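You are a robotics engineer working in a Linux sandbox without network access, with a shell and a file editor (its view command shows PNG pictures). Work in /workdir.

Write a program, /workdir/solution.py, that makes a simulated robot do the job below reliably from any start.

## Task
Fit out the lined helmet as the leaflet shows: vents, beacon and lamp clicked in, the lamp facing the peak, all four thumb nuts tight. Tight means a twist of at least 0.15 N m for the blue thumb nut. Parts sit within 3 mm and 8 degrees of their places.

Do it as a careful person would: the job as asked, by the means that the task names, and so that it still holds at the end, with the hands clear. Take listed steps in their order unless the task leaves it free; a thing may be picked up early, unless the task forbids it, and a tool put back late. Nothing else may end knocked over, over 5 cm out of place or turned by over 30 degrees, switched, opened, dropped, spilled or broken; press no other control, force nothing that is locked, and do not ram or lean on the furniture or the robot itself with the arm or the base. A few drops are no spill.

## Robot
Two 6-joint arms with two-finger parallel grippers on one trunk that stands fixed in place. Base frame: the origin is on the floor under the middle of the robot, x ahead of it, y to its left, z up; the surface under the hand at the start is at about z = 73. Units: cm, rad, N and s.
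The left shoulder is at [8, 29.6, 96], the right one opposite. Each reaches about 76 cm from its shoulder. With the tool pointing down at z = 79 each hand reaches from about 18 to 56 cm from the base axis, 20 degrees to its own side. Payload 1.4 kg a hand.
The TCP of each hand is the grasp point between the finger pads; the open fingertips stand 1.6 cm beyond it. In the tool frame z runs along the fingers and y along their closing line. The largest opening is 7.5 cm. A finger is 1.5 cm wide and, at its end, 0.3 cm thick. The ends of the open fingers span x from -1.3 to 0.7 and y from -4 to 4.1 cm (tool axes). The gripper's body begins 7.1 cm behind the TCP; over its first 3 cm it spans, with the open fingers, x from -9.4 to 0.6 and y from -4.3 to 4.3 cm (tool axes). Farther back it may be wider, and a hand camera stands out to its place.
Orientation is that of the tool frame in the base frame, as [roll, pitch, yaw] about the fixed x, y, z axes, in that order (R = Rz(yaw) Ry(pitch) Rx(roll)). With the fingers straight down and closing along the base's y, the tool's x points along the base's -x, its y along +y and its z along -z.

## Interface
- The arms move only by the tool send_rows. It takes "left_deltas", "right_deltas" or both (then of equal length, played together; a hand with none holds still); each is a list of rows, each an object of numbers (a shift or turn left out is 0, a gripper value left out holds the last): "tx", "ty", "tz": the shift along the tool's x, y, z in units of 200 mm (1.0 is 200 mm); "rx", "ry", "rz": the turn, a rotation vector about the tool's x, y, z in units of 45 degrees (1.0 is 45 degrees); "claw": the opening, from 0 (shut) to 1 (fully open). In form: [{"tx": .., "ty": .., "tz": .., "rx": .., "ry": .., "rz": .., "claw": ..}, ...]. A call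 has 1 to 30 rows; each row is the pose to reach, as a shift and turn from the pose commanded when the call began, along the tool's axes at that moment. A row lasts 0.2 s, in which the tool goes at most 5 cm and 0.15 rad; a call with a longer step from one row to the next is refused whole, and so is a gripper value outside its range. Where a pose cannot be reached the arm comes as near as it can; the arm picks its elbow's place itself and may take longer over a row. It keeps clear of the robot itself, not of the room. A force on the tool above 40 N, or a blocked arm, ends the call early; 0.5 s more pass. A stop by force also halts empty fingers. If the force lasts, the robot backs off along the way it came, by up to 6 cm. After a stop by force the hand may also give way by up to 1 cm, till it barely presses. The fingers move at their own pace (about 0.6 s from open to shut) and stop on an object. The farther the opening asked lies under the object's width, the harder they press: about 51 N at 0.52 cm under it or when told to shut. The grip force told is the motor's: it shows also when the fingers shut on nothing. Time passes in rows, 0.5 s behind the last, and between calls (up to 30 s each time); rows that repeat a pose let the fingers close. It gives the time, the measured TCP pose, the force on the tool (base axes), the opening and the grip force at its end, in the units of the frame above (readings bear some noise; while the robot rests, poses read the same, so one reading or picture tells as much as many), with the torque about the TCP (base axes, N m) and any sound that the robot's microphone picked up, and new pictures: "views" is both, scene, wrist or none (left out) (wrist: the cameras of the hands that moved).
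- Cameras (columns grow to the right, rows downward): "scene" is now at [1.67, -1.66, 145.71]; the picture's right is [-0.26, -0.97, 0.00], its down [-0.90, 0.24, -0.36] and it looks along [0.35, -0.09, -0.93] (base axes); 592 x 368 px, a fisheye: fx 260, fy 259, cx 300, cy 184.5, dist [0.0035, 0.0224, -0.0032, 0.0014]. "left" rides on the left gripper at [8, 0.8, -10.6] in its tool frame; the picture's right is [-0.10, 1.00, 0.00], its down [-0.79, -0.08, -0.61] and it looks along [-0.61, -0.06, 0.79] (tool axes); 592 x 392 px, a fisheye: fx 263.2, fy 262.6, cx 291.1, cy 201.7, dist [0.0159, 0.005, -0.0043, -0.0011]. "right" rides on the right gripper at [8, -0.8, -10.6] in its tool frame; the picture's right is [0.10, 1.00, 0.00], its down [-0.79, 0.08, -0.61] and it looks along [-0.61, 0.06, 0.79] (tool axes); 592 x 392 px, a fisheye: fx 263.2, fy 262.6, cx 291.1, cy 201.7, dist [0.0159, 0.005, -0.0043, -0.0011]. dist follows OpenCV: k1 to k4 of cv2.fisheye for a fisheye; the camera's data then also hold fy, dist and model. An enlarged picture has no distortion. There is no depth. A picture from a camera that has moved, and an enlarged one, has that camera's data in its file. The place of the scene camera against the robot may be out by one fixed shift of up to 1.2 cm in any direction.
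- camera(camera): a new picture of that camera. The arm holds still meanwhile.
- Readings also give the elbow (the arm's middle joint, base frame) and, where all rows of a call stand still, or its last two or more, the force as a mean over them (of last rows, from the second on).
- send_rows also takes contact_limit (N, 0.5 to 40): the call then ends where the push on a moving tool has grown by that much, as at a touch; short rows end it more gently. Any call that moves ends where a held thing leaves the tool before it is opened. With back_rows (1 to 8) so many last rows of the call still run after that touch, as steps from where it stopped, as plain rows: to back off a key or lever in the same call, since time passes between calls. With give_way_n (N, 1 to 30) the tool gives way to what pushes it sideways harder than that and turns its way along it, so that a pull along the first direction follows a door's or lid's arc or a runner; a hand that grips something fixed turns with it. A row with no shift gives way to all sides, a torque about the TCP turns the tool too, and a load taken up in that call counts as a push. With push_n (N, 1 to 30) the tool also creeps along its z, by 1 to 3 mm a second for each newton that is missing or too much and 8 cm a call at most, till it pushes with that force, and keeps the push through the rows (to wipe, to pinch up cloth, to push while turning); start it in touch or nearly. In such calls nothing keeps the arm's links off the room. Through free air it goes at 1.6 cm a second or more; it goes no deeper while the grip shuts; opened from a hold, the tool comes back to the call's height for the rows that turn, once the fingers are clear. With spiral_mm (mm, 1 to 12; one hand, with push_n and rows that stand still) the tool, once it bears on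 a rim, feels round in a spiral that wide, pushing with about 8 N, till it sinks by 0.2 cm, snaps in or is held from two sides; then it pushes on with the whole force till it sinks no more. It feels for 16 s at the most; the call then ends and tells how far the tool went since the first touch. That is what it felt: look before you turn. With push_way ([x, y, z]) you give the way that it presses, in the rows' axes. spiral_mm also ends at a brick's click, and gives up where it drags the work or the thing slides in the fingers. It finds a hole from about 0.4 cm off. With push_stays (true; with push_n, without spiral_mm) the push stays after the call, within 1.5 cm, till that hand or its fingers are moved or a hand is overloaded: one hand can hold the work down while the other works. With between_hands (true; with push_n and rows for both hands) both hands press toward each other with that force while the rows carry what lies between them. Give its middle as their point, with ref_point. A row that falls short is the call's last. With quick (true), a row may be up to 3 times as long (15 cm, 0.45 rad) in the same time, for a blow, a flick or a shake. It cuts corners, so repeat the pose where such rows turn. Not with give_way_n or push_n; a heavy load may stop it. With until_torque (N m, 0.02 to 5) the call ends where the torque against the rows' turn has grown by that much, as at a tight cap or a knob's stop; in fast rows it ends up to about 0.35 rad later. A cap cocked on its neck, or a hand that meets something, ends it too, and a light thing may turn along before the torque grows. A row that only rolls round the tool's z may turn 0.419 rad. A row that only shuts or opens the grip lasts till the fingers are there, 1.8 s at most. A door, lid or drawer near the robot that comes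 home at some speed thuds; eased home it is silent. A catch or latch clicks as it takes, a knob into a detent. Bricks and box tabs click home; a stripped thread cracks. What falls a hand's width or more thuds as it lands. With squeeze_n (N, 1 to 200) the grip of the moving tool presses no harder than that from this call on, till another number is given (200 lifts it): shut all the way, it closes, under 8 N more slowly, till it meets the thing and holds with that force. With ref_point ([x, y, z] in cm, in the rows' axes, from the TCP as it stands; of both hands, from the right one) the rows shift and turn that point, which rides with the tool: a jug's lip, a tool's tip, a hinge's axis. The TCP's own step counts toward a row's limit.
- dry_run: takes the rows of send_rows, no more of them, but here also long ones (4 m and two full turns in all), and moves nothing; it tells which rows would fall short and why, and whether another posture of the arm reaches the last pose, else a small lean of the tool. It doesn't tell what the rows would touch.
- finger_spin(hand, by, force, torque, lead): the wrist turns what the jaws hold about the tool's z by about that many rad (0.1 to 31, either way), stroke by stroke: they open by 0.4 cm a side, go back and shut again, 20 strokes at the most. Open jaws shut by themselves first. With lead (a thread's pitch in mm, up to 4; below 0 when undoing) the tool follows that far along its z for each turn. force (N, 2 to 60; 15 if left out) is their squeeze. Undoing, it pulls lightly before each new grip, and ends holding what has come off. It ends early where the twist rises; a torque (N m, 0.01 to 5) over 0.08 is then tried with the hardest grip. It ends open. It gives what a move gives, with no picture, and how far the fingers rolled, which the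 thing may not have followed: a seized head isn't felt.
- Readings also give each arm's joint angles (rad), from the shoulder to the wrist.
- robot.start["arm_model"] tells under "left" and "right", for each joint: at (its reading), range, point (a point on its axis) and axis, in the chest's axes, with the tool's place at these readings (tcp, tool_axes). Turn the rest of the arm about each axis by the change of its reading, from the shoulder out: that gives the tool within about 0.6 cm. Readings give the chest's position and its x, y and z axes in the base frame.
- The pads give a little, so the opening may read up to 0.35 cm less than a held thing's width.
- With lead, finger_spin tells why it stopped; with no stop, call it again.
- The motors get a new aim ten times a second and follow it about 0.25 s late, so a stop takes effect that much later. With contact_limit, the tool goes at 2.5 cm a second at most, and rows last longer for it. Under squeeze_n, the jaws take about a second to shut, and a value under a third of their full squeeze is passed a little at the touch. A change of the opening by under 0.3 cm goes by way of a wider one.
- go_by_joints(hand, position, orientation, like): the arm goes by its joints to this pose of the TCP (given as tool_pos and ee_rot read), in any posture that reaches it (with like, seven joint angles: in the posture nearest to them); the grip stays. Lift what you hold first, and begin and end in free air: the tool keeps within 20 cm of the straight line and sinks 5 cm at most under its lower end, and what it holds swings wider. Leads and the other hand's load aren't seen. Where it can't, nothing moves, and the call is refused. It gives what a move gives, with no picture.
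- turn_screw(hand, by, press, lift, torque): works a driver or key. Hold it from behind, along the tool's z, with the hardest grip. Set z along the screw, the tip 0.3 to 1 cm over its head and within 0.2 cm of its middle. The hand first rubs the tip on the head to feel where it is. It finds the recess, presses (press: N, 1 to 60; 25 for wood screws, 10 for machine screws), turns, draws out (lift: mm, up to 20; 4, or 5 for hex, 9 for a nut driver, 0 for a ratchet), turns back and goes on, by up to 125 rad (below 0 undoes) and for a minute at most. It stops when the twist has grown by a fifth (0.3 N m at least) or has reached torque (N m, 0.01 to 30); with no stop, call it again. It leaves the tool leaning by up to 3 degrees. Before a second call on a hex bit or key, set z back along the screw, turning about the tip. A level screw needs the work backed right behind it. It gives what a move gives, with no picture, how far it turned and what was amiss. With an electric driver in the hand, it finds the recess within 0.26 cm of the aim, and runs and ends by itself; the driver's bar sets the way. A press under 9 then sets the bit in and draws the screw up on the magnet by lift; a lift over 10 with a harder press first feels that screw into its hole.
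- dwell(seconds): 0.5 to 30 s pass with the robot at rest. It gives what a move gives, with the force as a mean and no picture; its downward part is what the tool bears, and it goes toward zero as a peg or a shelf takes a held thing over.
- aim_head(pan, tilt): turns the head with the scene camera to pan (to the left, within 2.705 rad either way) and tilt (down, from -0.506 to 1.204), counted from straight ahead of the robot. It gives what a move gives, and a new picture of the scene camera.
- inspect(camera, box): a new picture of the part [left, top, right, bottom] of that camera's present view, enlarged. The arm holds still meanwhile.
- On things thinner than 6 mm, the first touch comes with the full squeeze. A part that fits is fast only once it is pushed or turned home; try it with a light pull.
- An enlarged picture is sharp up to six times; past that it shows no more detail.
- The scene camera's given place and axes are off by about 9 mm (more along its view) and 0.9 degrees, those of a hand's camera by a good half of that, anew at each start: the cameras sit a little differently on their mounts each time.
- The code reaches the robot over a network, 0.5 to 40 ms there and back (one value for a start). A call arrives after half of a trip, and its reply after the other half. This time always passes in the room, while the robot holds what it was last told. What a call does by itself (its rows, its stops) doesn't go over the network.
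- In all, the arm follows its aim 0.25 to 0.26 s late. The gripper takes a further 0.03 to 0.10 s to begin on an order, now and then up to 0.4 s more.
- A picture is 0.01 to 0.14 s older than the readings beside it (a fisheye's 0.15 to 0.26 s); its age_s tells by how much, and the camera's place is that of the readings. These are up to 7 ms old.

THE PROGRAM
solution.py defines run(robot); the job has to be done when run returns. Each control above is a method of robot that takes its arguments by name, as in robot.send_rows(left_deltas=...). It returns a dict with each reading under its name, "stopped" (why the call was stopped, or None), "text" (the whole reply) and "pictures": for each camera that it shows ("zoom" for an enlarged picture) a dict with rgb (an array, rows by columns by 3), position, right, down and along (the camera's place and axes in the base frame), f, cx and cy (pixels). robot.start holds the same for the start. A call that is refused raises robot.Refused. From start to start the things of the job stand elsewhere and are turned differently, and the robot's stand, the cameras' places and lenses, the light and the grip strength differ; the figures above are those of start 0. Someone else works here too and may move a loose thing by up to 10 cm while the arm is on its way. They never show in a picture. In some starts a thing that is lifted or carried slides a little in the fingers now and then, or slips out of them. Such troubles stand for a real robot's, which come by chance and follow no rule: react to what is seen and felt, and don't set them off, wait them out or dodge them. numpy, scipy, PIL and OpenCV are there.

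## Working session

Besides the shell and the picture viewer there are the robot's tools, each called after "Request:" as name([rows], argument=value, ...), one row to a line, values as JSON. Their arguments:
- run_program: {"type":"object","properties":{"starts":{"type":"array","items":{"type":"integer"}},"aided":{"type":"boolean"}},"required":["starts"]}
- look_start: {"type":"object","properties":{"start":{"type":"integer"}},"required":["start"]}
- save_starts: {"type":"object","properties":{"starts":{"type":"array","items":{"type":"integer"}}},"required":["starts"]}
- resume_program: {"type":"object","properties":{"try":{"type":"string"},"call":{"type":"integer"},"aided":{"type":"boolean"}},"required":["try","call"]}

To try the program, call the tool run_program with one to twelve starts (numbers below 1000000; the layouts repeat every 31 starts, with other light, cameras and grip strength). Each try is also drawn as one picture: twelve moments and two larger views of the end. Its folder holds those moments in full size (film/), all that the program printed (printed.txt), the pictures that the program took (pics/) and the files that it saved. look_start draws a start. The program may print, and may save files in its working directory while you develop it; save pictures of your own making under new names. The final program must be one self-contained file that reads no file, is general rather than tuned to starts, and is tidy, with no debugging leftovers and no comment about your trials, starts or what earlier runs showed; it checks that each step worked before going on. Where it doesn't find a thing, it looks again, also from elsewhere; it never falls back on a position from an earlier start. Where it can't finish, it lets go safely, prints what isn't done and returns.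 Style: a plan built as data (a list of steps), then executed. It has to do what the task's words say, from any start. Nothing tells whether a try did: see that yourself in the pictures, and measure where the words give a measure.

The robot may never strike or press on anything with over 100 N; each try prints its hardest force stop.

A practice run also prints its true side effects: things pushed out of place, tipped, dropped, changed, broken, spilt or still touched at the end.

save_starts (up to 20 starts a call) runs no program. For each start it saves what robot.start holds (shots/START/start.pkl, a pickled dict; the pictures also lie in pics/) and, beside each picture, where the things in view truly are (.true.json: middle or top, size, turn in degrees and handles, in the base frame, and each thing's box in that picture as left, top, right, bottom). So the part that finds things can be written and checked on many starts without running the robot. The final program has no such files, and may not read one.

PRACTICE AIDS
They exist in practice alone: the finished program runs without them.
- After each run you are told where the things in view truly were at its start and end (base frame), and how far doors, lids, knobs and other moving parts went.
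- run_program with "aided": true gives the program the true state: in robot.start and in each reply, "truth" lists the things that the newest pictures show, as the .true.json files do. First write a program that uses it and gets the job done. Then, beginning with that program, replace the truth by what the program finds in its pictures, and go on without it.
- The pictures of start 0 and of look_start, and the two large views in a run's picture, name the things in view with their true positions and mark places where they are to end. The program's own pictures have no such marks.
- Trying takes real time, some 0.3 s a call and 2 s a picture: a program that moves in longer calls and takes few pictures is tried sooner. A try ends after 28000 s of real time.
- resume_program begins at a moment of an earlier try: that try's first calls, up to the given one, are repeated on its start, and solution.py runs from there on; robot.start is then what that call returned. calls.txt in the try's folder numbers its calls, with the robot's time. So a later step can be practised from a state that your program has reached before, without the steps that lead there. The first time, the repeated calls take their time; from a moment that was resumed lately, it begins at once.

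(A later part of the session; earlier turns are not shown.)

```bash
cd /workdir && wc -l src/*.py dev/dbg.py
```

```text
    96 src/a_geometry.py
    85 src/b_shapes.py
    93 src/base0.py
   177 src/c_things.py
   231 src/d_vision.py
   283 src/e_arm.py
   374 src/f_bench.py
   278 src/g_plan.py
   118 src/h_skills.py
   160 src/i_fitting.py
    98 src/j_job.py
   121 dev/dbg.py
  2114 total
```

```bash
cd /workdir && cat src/a_*.py src/b_*.py src/c_*.py
```

```text
"""Fits out the lined helmet: vents, beacon, rail, peak, four thumb nuts and lamp.

Lengths are in cm. Places are given in the bench frame: its origin is on the table under the
middle of the helmet, z is up and the peak points along -y. Poses are 4 x 4 matrices.
"""
import copy
from dataclasses import dataclass
from functools import cache
from itertools import product

import cv2
import numpy as np
from numpy.linalg import inv, norm
from scipy.optimize import least_squares
from scipy.spatial import ConvexHull
from scipy.spatial.transform import Rotation

# ---------------------------------------------------------------------------- geometry

X, Y, Z = np.eye(3)
DEG = np.pi / 180


class Trouble(Exception):
    """A move or a look did not work out; the step may be tried anew."""


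def rot(vector):
    """Rotation matrices of rotation vectors."""
    vector = np.asarray(vector, float)
    return Rotation.from_rotvec(vector.reshape(-1, 3)).as_matrix().reshape(vector.shape + (3,))


def about(axis, degrees):
    """Rotation matrices about one axis."""
    return rot(np.multiply.outer(np.radians(degrees), axis))


def rotvec(matrix):
    return Rotation.from_matrix(matrix).as_rotvec()


def pose(place=(0, 0, 0), turn=np.eye(3)):
    place = np.asarray(place, float)
    result = np.zeros(np.broadcast_shapes(place.shape[:-1], turn.shape[:-2]) + (4, 4))
    result[..., :3, :3], result[..., :3, 3], result[..., 3, 3] = turn, place, 1
    return result


def carry(frame, points):
    """Points of a frame, as seen from outside it."""
    points = np.asarray(points, float)
    if points.ndim == 1:
        return frame[..., :3, :3] @ points + frame[..., :3, 3]
    return points @ np.swapaxes(frame[..., :3, :3], -1, -2) + frame[..., None, :3, 3]


def shifted(frame, shift):
    return pose(frame[..., :3, 3] + shift, frame[..., :3, :3])


def nudged(frame, step):
    """A pose shifted, and turned about its own origin, by six numbers."""
    return pose(frame[..., :3, 3] + step[..., :3], rot(step[..., 3:]) @ frame[..., :3, :3])


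def step_between(start, end):
    """The six numbers that nudge one pose into another."""
    return np.r_[end[:3, 3] - start[:3, 3], rotvec(end[:3, :3] @ start[:3, :3].T)]


def unit(vector):
    return vector / (norm(vector, axis=-1, keepdims=True) + 1e-12)


def angle(a, b):
    return np.arccos(np.clip((unit(a) * unit(b)).sum(-1), -1, 1))


def tipped(start, end):
    """The least turn that takes one direction to another."""
    return rot(unit(np.cross(start, end + np.array([2, 3, 5]) * 1e-8)) * angle(start, end))


def ramp(value, low, high):
    return np.clip((value - low) / (high - low), 0, 1)


def ball(middle, radius):
    return middle + radius * unit(np.array(list(product((-1, 0, 1), repeat=3))))


def circle(count):
    return about(Z, np.arange(count) * 360 / count) @ X


# ---------------------------------------------------------------------------- shapes

class Solid:
    """A convex piece of a thing. One without a colour only hides what lies behind it."""

    def __init__(self, colour, points):
        hull = ConvexHull(points)
        self.colour, self.points = colour, hull.points[hull.vertices]
        self.faces = np.unique(hull.equations.round(5), axis=0)
        self.bounds = self.points.min(0), self.points.max(0)
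        self.is_mark = hull.volume < 0.02 * hull.area

    def moved(self, frame):
        other = copy.copy(self)
        other.points, other.faces = carry(frame, self.points), self.faces @ inv(frame)
        other.bounds = other.points.min(0), other.points.max(0)
        return other


def moved(shape, frame):
    return [solid.moved(frame) for solid in shape]


def lathe(colour, *profile, at=(0, 0, 0)):
    """A round solid through pairs of radius and height."""
    return Solid(colour, np.concatenate([circle(36) * r + Z * z + at for r, z in profile]))


def box(*spans, colour=None):
    return Solid(colour, np.array(list(product(*spans)), float))


def slab(colour, half_x, half_y, low, high, corner, at=(0, 0, 0)):
    """A box with rounded upright edges."""
    rim = about(Z, np.arange(7.5, 360, 15)) @ X
    rim = rim * corner + np.sign(rim) * (half_x - corner, half_y - corner, 0) + at
    return Solid(colour, np.r_[rim + Z * low, rim + Z * high])


def cushion(colour, half, corner, at):
    """A box with all edges rounded."""
    ball = unit(np.array([way for way in product((-1, -1e-3, 1e-3, 1), repeat=3) if norm(way) > 0.5]))
    return Solid(colour, ball * corner + np.sign(ball) * (np.array(half) - corner) + at)


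def discs(at, *rings, way=1):
    """Flat round marks on a face, as pairs of colour and radius from the outside in."""
    return [lathe(colour, (r, 0), (r, way * 0.003 * (k + 1)), at=at) for k, (colour, r) in enumerate(rings)]


def first_hits(shape, eye, rays):
    """For each unit ray the number of the first solid that it meets (-1 for none), and how far off."""
    first, depth = np.full(len(rays), -1), np.full(len(rays), np.inf)
    for number, solid in enumerate(shape):
        sights = unit(solid.points - eye)
        middle = sights.mean(0)
        near = np.flatnonzero(rays @ middle >= (sights @ middle).min())
        if not len(near):
            continue
        slope = rays[near] @ solid.faces[:, :3].T + 1e-12
        reach = -(solid.faces[:, :3] @ eye + solid.faces[:, 3]) / slope
        enter, leave = np.where(slope < 0, reach, 0).max(1), np.where(slope > 0, reach, np.inf).min(1)
        hit = (enter < leave) & (enter < depth[near])
        first[near[hit]], depth[near[hit]] = number, enter[hit]
    return first, depth


def clearances(shape, points, radii, enough=4.0):
    """How far balls stay from a shape, up to what is enough."""
    flat, sizes = points.reshape(-1, 3), np.broadcast_to(radii, points.shape[:-1]).ravel()
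    least = np.full(len(flat), enough, float)
    lows, highs = (np.ascontiguousarray(flat.T) + sign * (sizes + enough) for sign in (-1, 1))
    lowest, highest = lows.min(1, initial=np.inf), highs.max(1, initial=-np.inf)
    for solid in shape:
        low, high = solid.bounds
        if solid.is_mark or (high < lowest).any() or (low > highest).any():
            continue
        near = np.flatnonzero(((lows < high[:, None]) & (highs > low[:, None])).all(0))
        for first in range(0, len(near), 4000):
            some = near[first:first + 4000]
            away = (solid.faces[:, :3] @ flat[some].T + solid.faces[:, 3:]).max(0)
            least[some] = np.minimum(least[some], away - sizes[some])
    return least.reshape(points.shape[:-1])


# ---------------------------------------------------------------------------- the kit and the bench

@dataclass
class Grip:
    """Two opposite sides by which a part can be held.

    The fingertips stay within the band, a span of heights in the part. A grip that does not fit
    only serves to turn the part over or to fetch it out of a tight spot.
    """
    centre: tuple
    closing: np.ndarray
    width: float
    band: tuple = (-9, 9)
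    fits: bool = True
    cost: float = 0


class Kind:
    """A sort of part. Its own origin lies in the face that comes to rest on the helmet.

    Spins are the turns about z that leave it the same, rests the ways in which it lies on a
    table, the first of them upright, and leans other ways in which it may be propped up.
    """

    def __init__(self, name, colour, shape, grips, spins, rests, leans=()):
        self.name, self.colour, self.shape, self.grips = name, colour, shape, grips
        self.spins, self.rests, self.is_round = about(Z, spins), np.array(rests), len(spins) > 2
        self.points = np.concatenate([solid.points for solid in shape])
        self.hull = Solid(None, self.points)
        self.middle = (self.points.min(0) + self.points.max(0)) / 2
        self.radius = norm(self.points - self.middle, axis=1).max()
        faces = shape[0].faces
        self.partings = np.array([faces[(solid.points @ faces[:, :3].T + faces[:, 3]).min(0).argmax()]
                                  for solid in shape])
        self.resting = [turn for rest in rests for turn in self.headings(rest)]
        self.leaning = [turn for lean in [rests[0], *leans] for turn in self.headings(lean)]

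    def headings(self, rest, step=15):
        """A way of lying, turned every way on the table."""
        if self.is_round and abs(rest[2, 2]) > 0.999:
            return rest[None]
        return about(Z, range(0, 360, step)) @ rest

    def like(self, turn, other):
        """Of all turns that look the same as one, the nearest to another."""
        if self.is_round:
            return tipped(other[:, 2], turn[:, 2]) @ other
        return max(turn @ self.spins, key=lambda spun: np.trace(spun.T @ other))

    def difference(self, turn, other):
        return norm(rotvec(self.like(turn, other) @ other.T))

    def topple(self, turn):
        """The least turn that brings the part to rest on a flat surface."""
        ups = self.rests[:, 2]
        if self.is_round:
            ups = np.c_[np.outer(norm(ups[:, :2], axis=1), unit(turn[2, :2])), ups[:, 2]]
        return tipped(turn @ ups[(ups @ turn[2]).argmax()], Z)

    def lying(self, turn, under):
        """The pose of the part on a surface, with its middle over a point of that surface."""
        return pose(under - np.r_[(turn @ self.middle)[:2], (self.points @ turn[2]).min()], turn)


@dataclass(eq=False)
class Thing:
    kind: Kind
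    frame: np.ndarray

    @property
    def middle(self):
        return carry(self.frame, self.kind.middle)

    @property
    def shape(self):
        return moved(self.kind.shape, self.frame)

    @property
    def hull(self):
        return self.kind.hull.moved(self.frame)

    def touches(self, point):
        return clearances([self.hull], point[None], 0)[0] < 0.6


def peak_shape():
    def plate(points):
        return Solid("white", np.r_[points, points - 0.01 * Z])

    shape = []
    for y in (3.8, -3.8):
        shape += [lathe(None, (1.1, 0), (1.1, 1.2), at=(0, y, 0)), *discs((0, y, 1.2), ("white", 1.1), ("dark", 0.28))]
    s = np.linspace(-1, 1, 11)
    front = np.c_[8.5 - 2.05 * s ** 2 - 1.85 * s ** 4, 5.9 * s, np.full(11, 0.29)]
    shape.append(plate(np.r_[front, [(1.1, 4.8, 1.2), (1.1, -4.8, 1.2)]]))
    wing = np.array([(-0.08, 7.23, 0.35), (0.75, 6, 0.85), (4.6, 5.9, 0.29), (3.4, 4.9, 0.7), (1.1, 4.8, 1.2)])
    shape += [plate(points * (1, side, 1)) for side in (1, -1) for points in (wing[:4], wing[1:])]
    return shape + [cushion("white", (2.25, 0.66, 1.1), 0.15, (3.6, 0, 1.85))]


def askew(height, *widths):
    """Grips across a round part that are more and more aslant to its axis."""
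    return [Grip((0, 0, height), about(X, 11 * k) @ Y, width, fits=False, cost=1.5 * k) for k, width in enumerate(widths, 1)]


ROUND = range(0, 360, 15)
VENT = Kind(
    "vent", "orange",
    [lathe("orange", (1.3, 0), (1.3, 0.95), (1.14, 1.1)), lathe("orange", (0.8, 0), (0.8, -0.68), (0.66, -0.8)),
     *discs((0, 0, 1.1), ("dark", 0.98), ("orange", 0.75), ("dark", 0.53), ("orange", 0.3))],
    [Grip((0, 0, 0.5), Y, 2.6, band=(0.2, 0.8)), Grip((0, 0, 0.15), Z, 1.9, fits=False),
     Grip((0, 0, 0.7), Y, 2.6, band=(0.55, 0.5), fits=False, cost=1), *askew(0.6, 2.7)],
    ROUND, about(Y, [0, 54, 90, 180]), about(Y, [22, 120, 152]))
BEACON = Kind(
    "beacon", "red",
    [lathe("dark", (1.4, 0), (1.4, 1.11)), lathe("dark", (0.6, 0), (0.6, -0.68), (0.48, -0.8)),
     lathe("red", (1.3, 1.11), (1.24, 1.9), (0.96, 2.35), (0.72, 2.52), (0, 2.61))],
    [Grip((0, 0, 0.6), Y, 2.8, band=(0.2, 1.3)), *askew(0.7, 2.9, 3)],
    ROUND, about(Y, [0, 42, 90]), about(Y, [20, 68, 104, 130, 158, 180]))
NUT = Kind(
    "thumb nut", "blue",
    [lathe("blue", (1.07, 0.4), (1.07, 1.42)), lathe("blue", (0.74, 0), (0.74, 0.4)),
     lathe("bright blue", (1.04, 1.49), (1.04, 1.5)), *discs((0, 0, 1.5), ("dark", 0.28)),
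     *discs((0, 0, 0), ("dark", 0.36), way=-1)],
    [Grip((0, 0, 0.9), Y, 2.2, band=(0.35, 1.2)), Grip((0, 0, 0.75), Z, 1.5, fits=False),
     *askew(1.15, 2.3)],
    ROUND, about(Y, [0, 90, 48, 180]), about(Y, [22, 120, 152]))
LAMP = Kind(
    "lamp", "yellow",
    [cushion("yellow", (1.58, 1.7, 1.5), 0.37, (-0.15, 0, 1.5)),
     box((-0.98, 0.98), (-0.58, 0.58), (-0.79, 0), colour="dark"),
     *moved([lathe("dark", (1.29, 1.43), (1.29, 2.13)), *discs((0, 0, 2.13), ("white", 1.08))],
            pose((0, 0, 1.56), about(Y, 90)))],
    [Grip((0, 0, 1.4), Y, 3.4), Grip((0.2, 0, 1.55), X, 3.85), Grip((0, 0, 1.1), Z, 3.8, fits=False)],
    [0], [*about(Y, [0, 90, 180, -90]), *about(X, [90, -90])], [*about(Y, [45, -50]), *about(X, [40, -40])])
RAIL = Kind(
    "rail", "white",
    [slab(None, 5.6, 1.6, 0, 0.88, 0.6), slab("white", 5.58, 1.59, 0.88, 0.89, 0.6),
     box((-1.02, 1.02), (-0.7, 0.7), (0.89, 0.893), colour="dark")],
    [Grip((x, 0, 0.45), Y, 3.2, band=(0.22, 0.68)) for x in (0, 2, -2)],
    [0, 180], [np.eye(3)], about(Y, [12]))
PEAK = Kind(
    "peak", "white", peak_shape(),
    [Grip((3.2, 0, 2), Y, 1.45, band=(1.45, 9)), Grip((3.75, 0, 2), X, 4.9, band=(1.5, 9), cost=2.5)],
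    [0], [np.eye(3)])
KIT = {VENT: 4, BEACON: 1, NUT: 4, LAMP: 1, PEAK: 1, RAIL: 1}

SOCKET_HEIGHT = 14.2
CROWN = np.array([0, 0, SOCKET_HEIGHT])
SOCKETS = [(x, y, 1.0) for x in (5.2, -5.2) for y in (-2.8, 3.2)] + [(0, 9.4, 0.8)]
STUDS = [(0, 4.2, 14.8, 16.6), (0, -4.2, 14.8, 16.6), (3.8, -9, 13, 15.1), (-3.8, -9, 13, 15.1)]


def helmet_shape():
    dome = [circle(24) * (11.1, 13.85, 0) * np.cos(up) ** 0.9 + Z * (1.2 + 12.9 * np.sin(up) ** 0.9)
            for up in np.linspace(0, 1.5, 8)]
    shape = [Solid(None, np.concatenate(dome)), lathe(None, (1.7, 8), (1.7, SOCKET_HEIGHT), at=(0, 9.4, 0))]
    shape += [slab(None, 1.7, 4.7, 9, SOCKET_HEIGHT, 1.69, at=(x, 0.2, 0)) for x in (5.2, -5.2)]
    for x, y, ring in SOCKETS:
        shape += discs((x, y, SOCKET_HEIGHT), ("white", ring + 0.085), ("dark", ring - 0.085))
    for x, y, foot, tip in STUDS:
        shape += [lathe(None, (1.1, 7), (1.1, foot), at=(x, y, 0)), lathe(None, (0.27, foot), (0.27, tip), at=(x, y, 0))]
    return shape


HELMET = helmet_shape()
BOARD_X, BOARD_Y, BOARD_TOP = (-17.5, 12.5), (-40, 36), 1.2
TABLE_X, TABLE_Y = (-22.5, 57.5), (-62, 58)
SURFACES = [box(TABLE_X, (TABLE_Y[0] - 40, TABLE_Y[1]), (-10, 0)), box(BOARD_X, BOARD_Y, (-5, BOARD_TOP)),
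            box((-1.9, 9.2), (22.2, 33.2), (-5, 2.8)), box((-10.3, -5.3), (22.2, 33.2), (-5, 2.8))]
FLOORS = [*SURFACES, box((-7.5, 7.5), (-15, 11.5), (13, SOCKET_HEIGHT))]
PEGS = [lathe(None, (0.9, 0), (0.9, 3.2), at=(x, y, 0)) for x in (8.9, -8.9) for y in (9.3, -9.3)]
WALLS = [box((-90, 90), (TABLE_Y[1], 90), (-10, 150)), box((TABLE_X[1], 90), (-150, 90), (-10, 150))]
LEAFLET_FACE = np.array([(-9.65, 21, 0), (-9.65, -21, 0), (0, -21, 26.5), (0, 21, 26.5)])
LEAFLET = Solid(None, np.r_[LEAFLET_FACE, LEAFLET_FACE * (-1, 1, 1)])
```

```bash
cd /workdir && cat src/d_*.py
```

```text
# ---------------------------------------------------------------------------- pictures

def tone(rgb, colour):
    """How much pixels are of a colour: 0 to 1 for the hues, an open scale for the others."""
    red, green, blue = np.moveaxis(np.log(rgb + np.float32(10)), -1, 0)
    a, b = red - green, green - blue
    return {
        "orange": lambda: ramp(a, 0.3, 0.45) * ramp(b - 0.3 * a, 0, 0.1),
        "red": lambda: ramp(a, 0.2, 0.5) * ramp(0.4 * a - b, -0.1, 0.1),
        "yellow": lambda: ramp(b - 0.7 * a, 0.35, 0.55) * ramp(a, 0.45, 0.35),
        "blue": lambda: ramp(-a - b, 0.2, 0.5),
        "green": lambda: ramp(-a, 0, 0.1) * ramp(b, -0.1, 0) * ramp(green, 3.9, 4.2),
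        "white": lambda: (np.minimum(red, blue) - 2 * np.abs(b)) / 0.5,
        "bright": lambda: green / 0.6,
        "dark": lambda: np.maximum(np.maximum(red, green), blue) / -0.6,
    }[colour]()


class Picture:
    """A camera's picture with its lens and its pose."""

    def __init__(self, data, frame):
        self.rgb, self.frame = np.ascontiguousarray(data["rgb"], np.uint8), frame
        self.size = np.array(self.rgb.shape[1::-1])
        self.focal = np.array([data["f"], data.get("fy", data["f"])])
        self.centre = np.array([data["cx"], data["cy"]]) - 0.5
        self.fisheye = data.get("dist")

    @property
    def eye(self):
        return self.frame[:3, 3]

    def project(self, points):
        local = (points - self.eye) @ self.frame[:3, :3]
        if self.fisheye is None:
            return local[..., :2] / np.maximum(local[..., 2:], 0.1) * self.focal + self.centre
        off = np.arctan2(norm(local[..., :2], axis=-1, keepdims=True), local[..., 2:])
        return unit(local[..., :2]) * off * np.polyval([*self.fisheye[::-1], 1], off ** 2) * self.focal + self.centre

    def rays(self, pixels):
        """The ways in which pixels of an enlarged picture look."""
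        flat = (pixels - self.centre) / self.focal
        return unit(flat @ self.frame[:3, :2].T + self.frame[:3, 2])

    def shows(self, pixels, border=0):
        return ((pixels >= border) & (pixels <= self.size - 1 - border)).all(-1)

    def scale(self, point):
        """Pixels to a centimetre at a point."""
        return self.focal[0] / max((point - self.eye) @ self.frame[:3, 2], 1)

    def sample(self, pixels, blur):
        image = cv2.GaussianBlur(self.rgb.astype(np.float32), (0, 0), blur)
        return cv2.remap(image, pixels.astype(np.float32), None, cv2.INTER_LINEAR, borderMode=cv2.BORDER_REPLICATE)


def outline(shape, picture, blockers):
    """Points on the edges between colours that a picture should show of a shape.

    Gives the points, their outward normals in the picture and the colours within and without.
    """
    points, normals, owners = [np.zeros((0, 3))], [np.zeros((0, 2))], []
    for number, solid in enumerate(shape):
        pixels = picture.project(solid.points)
        if solid.colour is None or not picture.shows(pixels).any():
            continue
        ring = cv2.convexHull(pixels.astype(np.float32), returnPoints=False)[:, 0]
        ring = np.r_[ring, ring[0]]
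        sides = np.diff(pixels[ring], axis=0)
        walked = np.r_[0, np.cumsum(norm(sides, axis=1))]
        count = int(np.clip(2.5 * np.sqrt(walked[-1]), 8, 80))
        side, share = np.divmod(np.interp((np.arange(count) + 0.5) / count * walked[-1], walked, range(len(ring))), 1)
        side, share = side.astype(int), share[:, None]
        points.append(solid.points[ring[side]] * (1 - share) + solid.points[ring[side + 1]] * share)
        normals.append(unit(sides[side, ::-1] * (1, -1)))
        owners += [number] * count
    points, normals, solids = np.concatenate(points), np.concatenate(normals), [*shape, *blockers]
    pixels = picture.project(points)
    first, depth = first_hits(solids, picture.eye, picture.rays(np.r_[pixels - 0.3 * normals, pixels + normals]))
    (inner, outer), beside = first.reshape(2, -1), depth[len(points):]
    colours = np.array([solid.colour or "" for solid in solids] + [""])
    keep = (inner == owners) & (colours[inner] != colours[outer]) & picture.shows(pixels, 3)
    keep &= beside > norm(points - picture.eye, axis=1) - 0.5
    return points[keep], normals[keep], colours[inner[keep]], colours[outer[keep]]


def find_edges(picture, pixels, normals, inner, outer, reach, stride):
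    """How far along each normal the picture changes from the inner colour to the outer, and how clearly."""
    count = int(reach / stride) + 5
    steps = np.arange(-count, count + 1) * stride
    strips = picture.sample(pixels[:, None] + normals[:, None] * steps[:, None], blur=0.3 + 0.8 * stride)
    fall = np.zeros((len(pixels), len(steps) - 8))
    for colours, sign in ((inner, 1), (outer, -1)):
        for colour in set(" ".join(colours).split()):
            rows = np.char.find(colours, colour) >= 0
            shade = tone(strips[rows], colour)
            fall[rows] = np.maximum(fall[rows], sign * (shade[:, :-8] - shade[:, 8:]))
    steps = steps[4:-4]
    contrast = norm(strips[:, 6:-2] - strips[:, 2:-6], axis=2)
    clarity = np.sqrt(contrast) * np.minimum(fall, 0.5)
    best = (clarity * np.exp(-0.7 * (steps / reach) ** 2))[:, 1:-1].argmax(1) + 1
    rows = np.arange(len(best))
    before, top, after = (contrast[rows, best + k] for k in (-1, 0, 1))
    fraction = np.clip((after - before) / np.maximum(2 * top - before - after, 1e-3) / 2, -1, 1)
    return steps[best] + fraction * stride, ramp(clarity[rows, best], 0.3, 1.6)


@dataclass
class Fit:
    """A pose found in pictures, the share of its edges that they bear out, and how many were looked for."""
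    frame: np.ndarray
    support: float
    edges: int


def fit_edges(shape, guess, pictures, spread, axes=np.eye(3), blockers=(), reaches=(0.3, 0.2, 0.1, 0.05), start=None):
    """Pulls a shape onto its edges in pictures.

    The spread tells how far the pose may be from the guess, along and about the given axes.
    """
    prior = np.kron(np.eye(2), axes.T) / np.array(spread)[:, None]
    frame, borne = guess if start is None else start, np.zeros(0)
    for reach in reaches:
        slopes, gaps, weights, noises = [], [], [], []
        for picture in pictures:
            points, normals, inner, outer = outline(moved(shape, frame), picture, blockers)
            if len(points) < 8:
                continue
            pixels, scale = picture.project(points), picture.scale(points.mean(0))
            gap, weight = find_edges(picture, pixels, normals, inner, outer, max(2.5, reach * scale),
                                     max(0.5, 0.012 * scale))
            trials = picture.project(carry(nudged(frame, 1e-4 * np.eye(6)) @ inv(frame), points))
            slopes.append(((trials - pixels) * normals).sum(2).T / 1e-4 / scale)
            gaps.append(gap / scale)
            weights.append(weight)
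            noises.append(np.full(len(gap), np.hypot(0.012, 0.45 / scale)))
        if not gaps:
            return Fit(frame, 0, 0)
        slope, gap, weight, noise = map(np.concatenate, (slopes, gaps, weights, noises))
        step, pull = np.zeros(6), prior @ step_between(frame, guess)
        for width in (1, 0.5, 0.25, 0.25, 0.25):
            trust = weight / (1 + ((gap - slope @ step) / np.maximum(width * reach, 1.5 * noise)) ** 2) ** 2
            trust = slope.T * trust * min(1, 40 / len(gap)) / noise ** 2
            step = np.linalg.solve(trust @ slope + prior.T @ prior, trust @ gap + prior.T @ pull)
        frame, borne = nudged(frame, step), weight * np.exp(-((gap - slope @ step) / (3 * noise)) ** 2)
    return Fit(frame, borne.mean(), len(borne))


def likeness(shape, picture, blockers):
    """The share of what a picture shows within a shape that its colours and the slopes of its faces explain."""
    corners = picture.project(np.concatenate([solid.points for solid in shape]))
    stride = np.ptp(corners, axis=0).max() / 46
    pixels = corners.min(0) + stride * (np.moveaxis(np.indices((50, 50))[::-1], 0, -1) - 1.5)
    rays = picture.rays(pixels).reshape(-1, 3)
    first, depth = first_hits([*shape, *blockers], picture.eye, rays)
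    colours = sorted({solid.colour or "" for solid in shape})
    terms = np.zeros((len(rays), len(colours), 4), np.float32)
    for number, solid in enumerate(shape):
        hit = first == number
        faces = (picture.eye + rays[hit] * depth[hit, None]) @ solid.faces[:, :3].T + solid.faces[:, 3]
        terms[hit, colours.index(solid.colour or "")] = np.c_[solid.faces[faces.argmax(1), :3], np.ones(hit.sum())]
    inside = terms[..., 3].sum(1).reshape(50, 50) * picture.shows(pixels)
    inside = cv2.GaussianBlur(inside, (0, 0), 1) > 0.97
    if inside.sum() < 60:
        return 0
    terms = cv2.GaussianBlur(terms.reshape(50, 50, -1), (0, 0), np.hypot(0.8, 1.3 / stride))[inside]
    shades = np.sqrt(picture.sample(pixels, blur=0.9 * stride)[inside])
    rest = shades - terms @ np.linalg.solve(terms.T @ terms + 0.1 * np.eye(terms.shape[1]), terms.T @ shades)
    return 1 - rest.var(0).sum() / (shades.var(0).sum() + 1e-3)


class Patch:
    """The colours round a point of a picture, seen square on, for matching drawings of a part."""

    def __init__(self, picture, kind, point, search, blockers):
        self.kind, self.eye, self.point = kind, picture.eye, point
        along = unit(point - self.eye)
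        right = unit(np.cross(picture.frame[:3, 1], along))
        self.axes, self.range = np.c_[right, np.cross(along, right), along], norm(point - self.eye)
        self.scale = 22 / kind.radius
        self.margin = int(search * self.scale) + 1
        grid = np.moveaxis(np.indices([57 + 2 * self.margin] * 2)[::-1], 0, -1) - 28 - self.margin
        places = point + grid / self.scale @ self.axes[:, :2].T
        rgb = picture.sample(picture.project(places), blur=max(0.5, 0.4 * picture.scale(point) / self.scale))
        depth = first_hits(blockers, self.eye, unit(places - self.eye).reshape(-1, 3))[1].reshape(grid.shape[:2])
        self.seen = (picture.shows(picture.project(places)) & (depth > self.range - 1.5)).astype(np.float32)
        main, dark = tone(rgb, kind.colour), tone(rgb, "dark")
        if kind.colour == "white":
            main = ramp(main, np.median(main), np.percentile(main, 98) + 0.01)
        main = cv2.morphologyEx(main, cv2.MORPH_CLOSE, np.ones([int(0.25 * self.scale) * 2 + 1] * 2, np.uint8))
        dark = ramp(dark - np.percentile(dark, 30), 0.4, 1.4) * (1 - main)
        self.image = np.dstack([main, 0.5 * dark]).astype(np.float32) * self.seen[..., None]
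        self.energy = np.dstack([(self.image ** 2).sum(2), self.seen])

    def draw(self, turn):
        """The part in its main colour and dark. Solids on the far side of the first go under it."""
        shape, image = self.kind.shape, np.zeros((171, 171, 2), np.uint8)
        eye = np.r_[(self.eye - self.point) @ turn + self.kind.middle, 1]
        for number in np.argsort(np.arange(len(shape)) * np.sign(self.kind.partings @ eye)):
            if shape[number].is_mark and self.kind.is_round:
                continue
            local = (shape[number].points - self.kind.middle) @ (turn.T @ self.axes)
            pixels = local[:, :2] * (3 * self.scale * self.range / (self.range + local[:, 2:])) + 85.5
            colour = shape[number].colour or ""
            ink = 200 * (self.kind.colour in colour), 100 * (colour == "dark")
            cv2.fillConvexPoly(image, cv2.convexHull(pixels.astype(np.int32)), ink)
        return cv2.resize(image, (57, 57), interpolation=cv2.INTER_AREA).astype(np.float32) / 200

    def match(self, turn):
        """How well the part, turned so, matches at best, and the ray on which its middle then lies."""
        drawing = self.draw(turn)
        scores = cv2.matchTemplate(self.image, drawing, cv2.TM_CCORR)
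        halo = cv2.dilate(drawing.max(2), np.ones((9, 9), np.uint8)) > 0.2
        own = (drawing ** 2).sum(2)
        energy = cv2.matchTemplate(self.energy, np.dstack([halo, 0.95 * own]), cv2.TM_CCORR)
        _, score, _, where = cv2.minMaxLoc(2 * scores / (energy + 0.05 * own.sum() + 1))
        return score, unit(self.point + self.axes[:, :2] @ (np.array(where) - self.margin) / self.scale - self.eye)

    def climb(self, turn, axes):
        """Turns the part about some axes while that makes the match better."""
        best = self.match(turn)
        for degrees, axis in product((6, 3), axes):
            for sign in (1, -1):
                trial = about(axis, sign * degrees) @ turn
                result = self.match(trial)
                if result[0] > best[0]:
                    turn, best = trial, result
                    break
        return turn, *best
```

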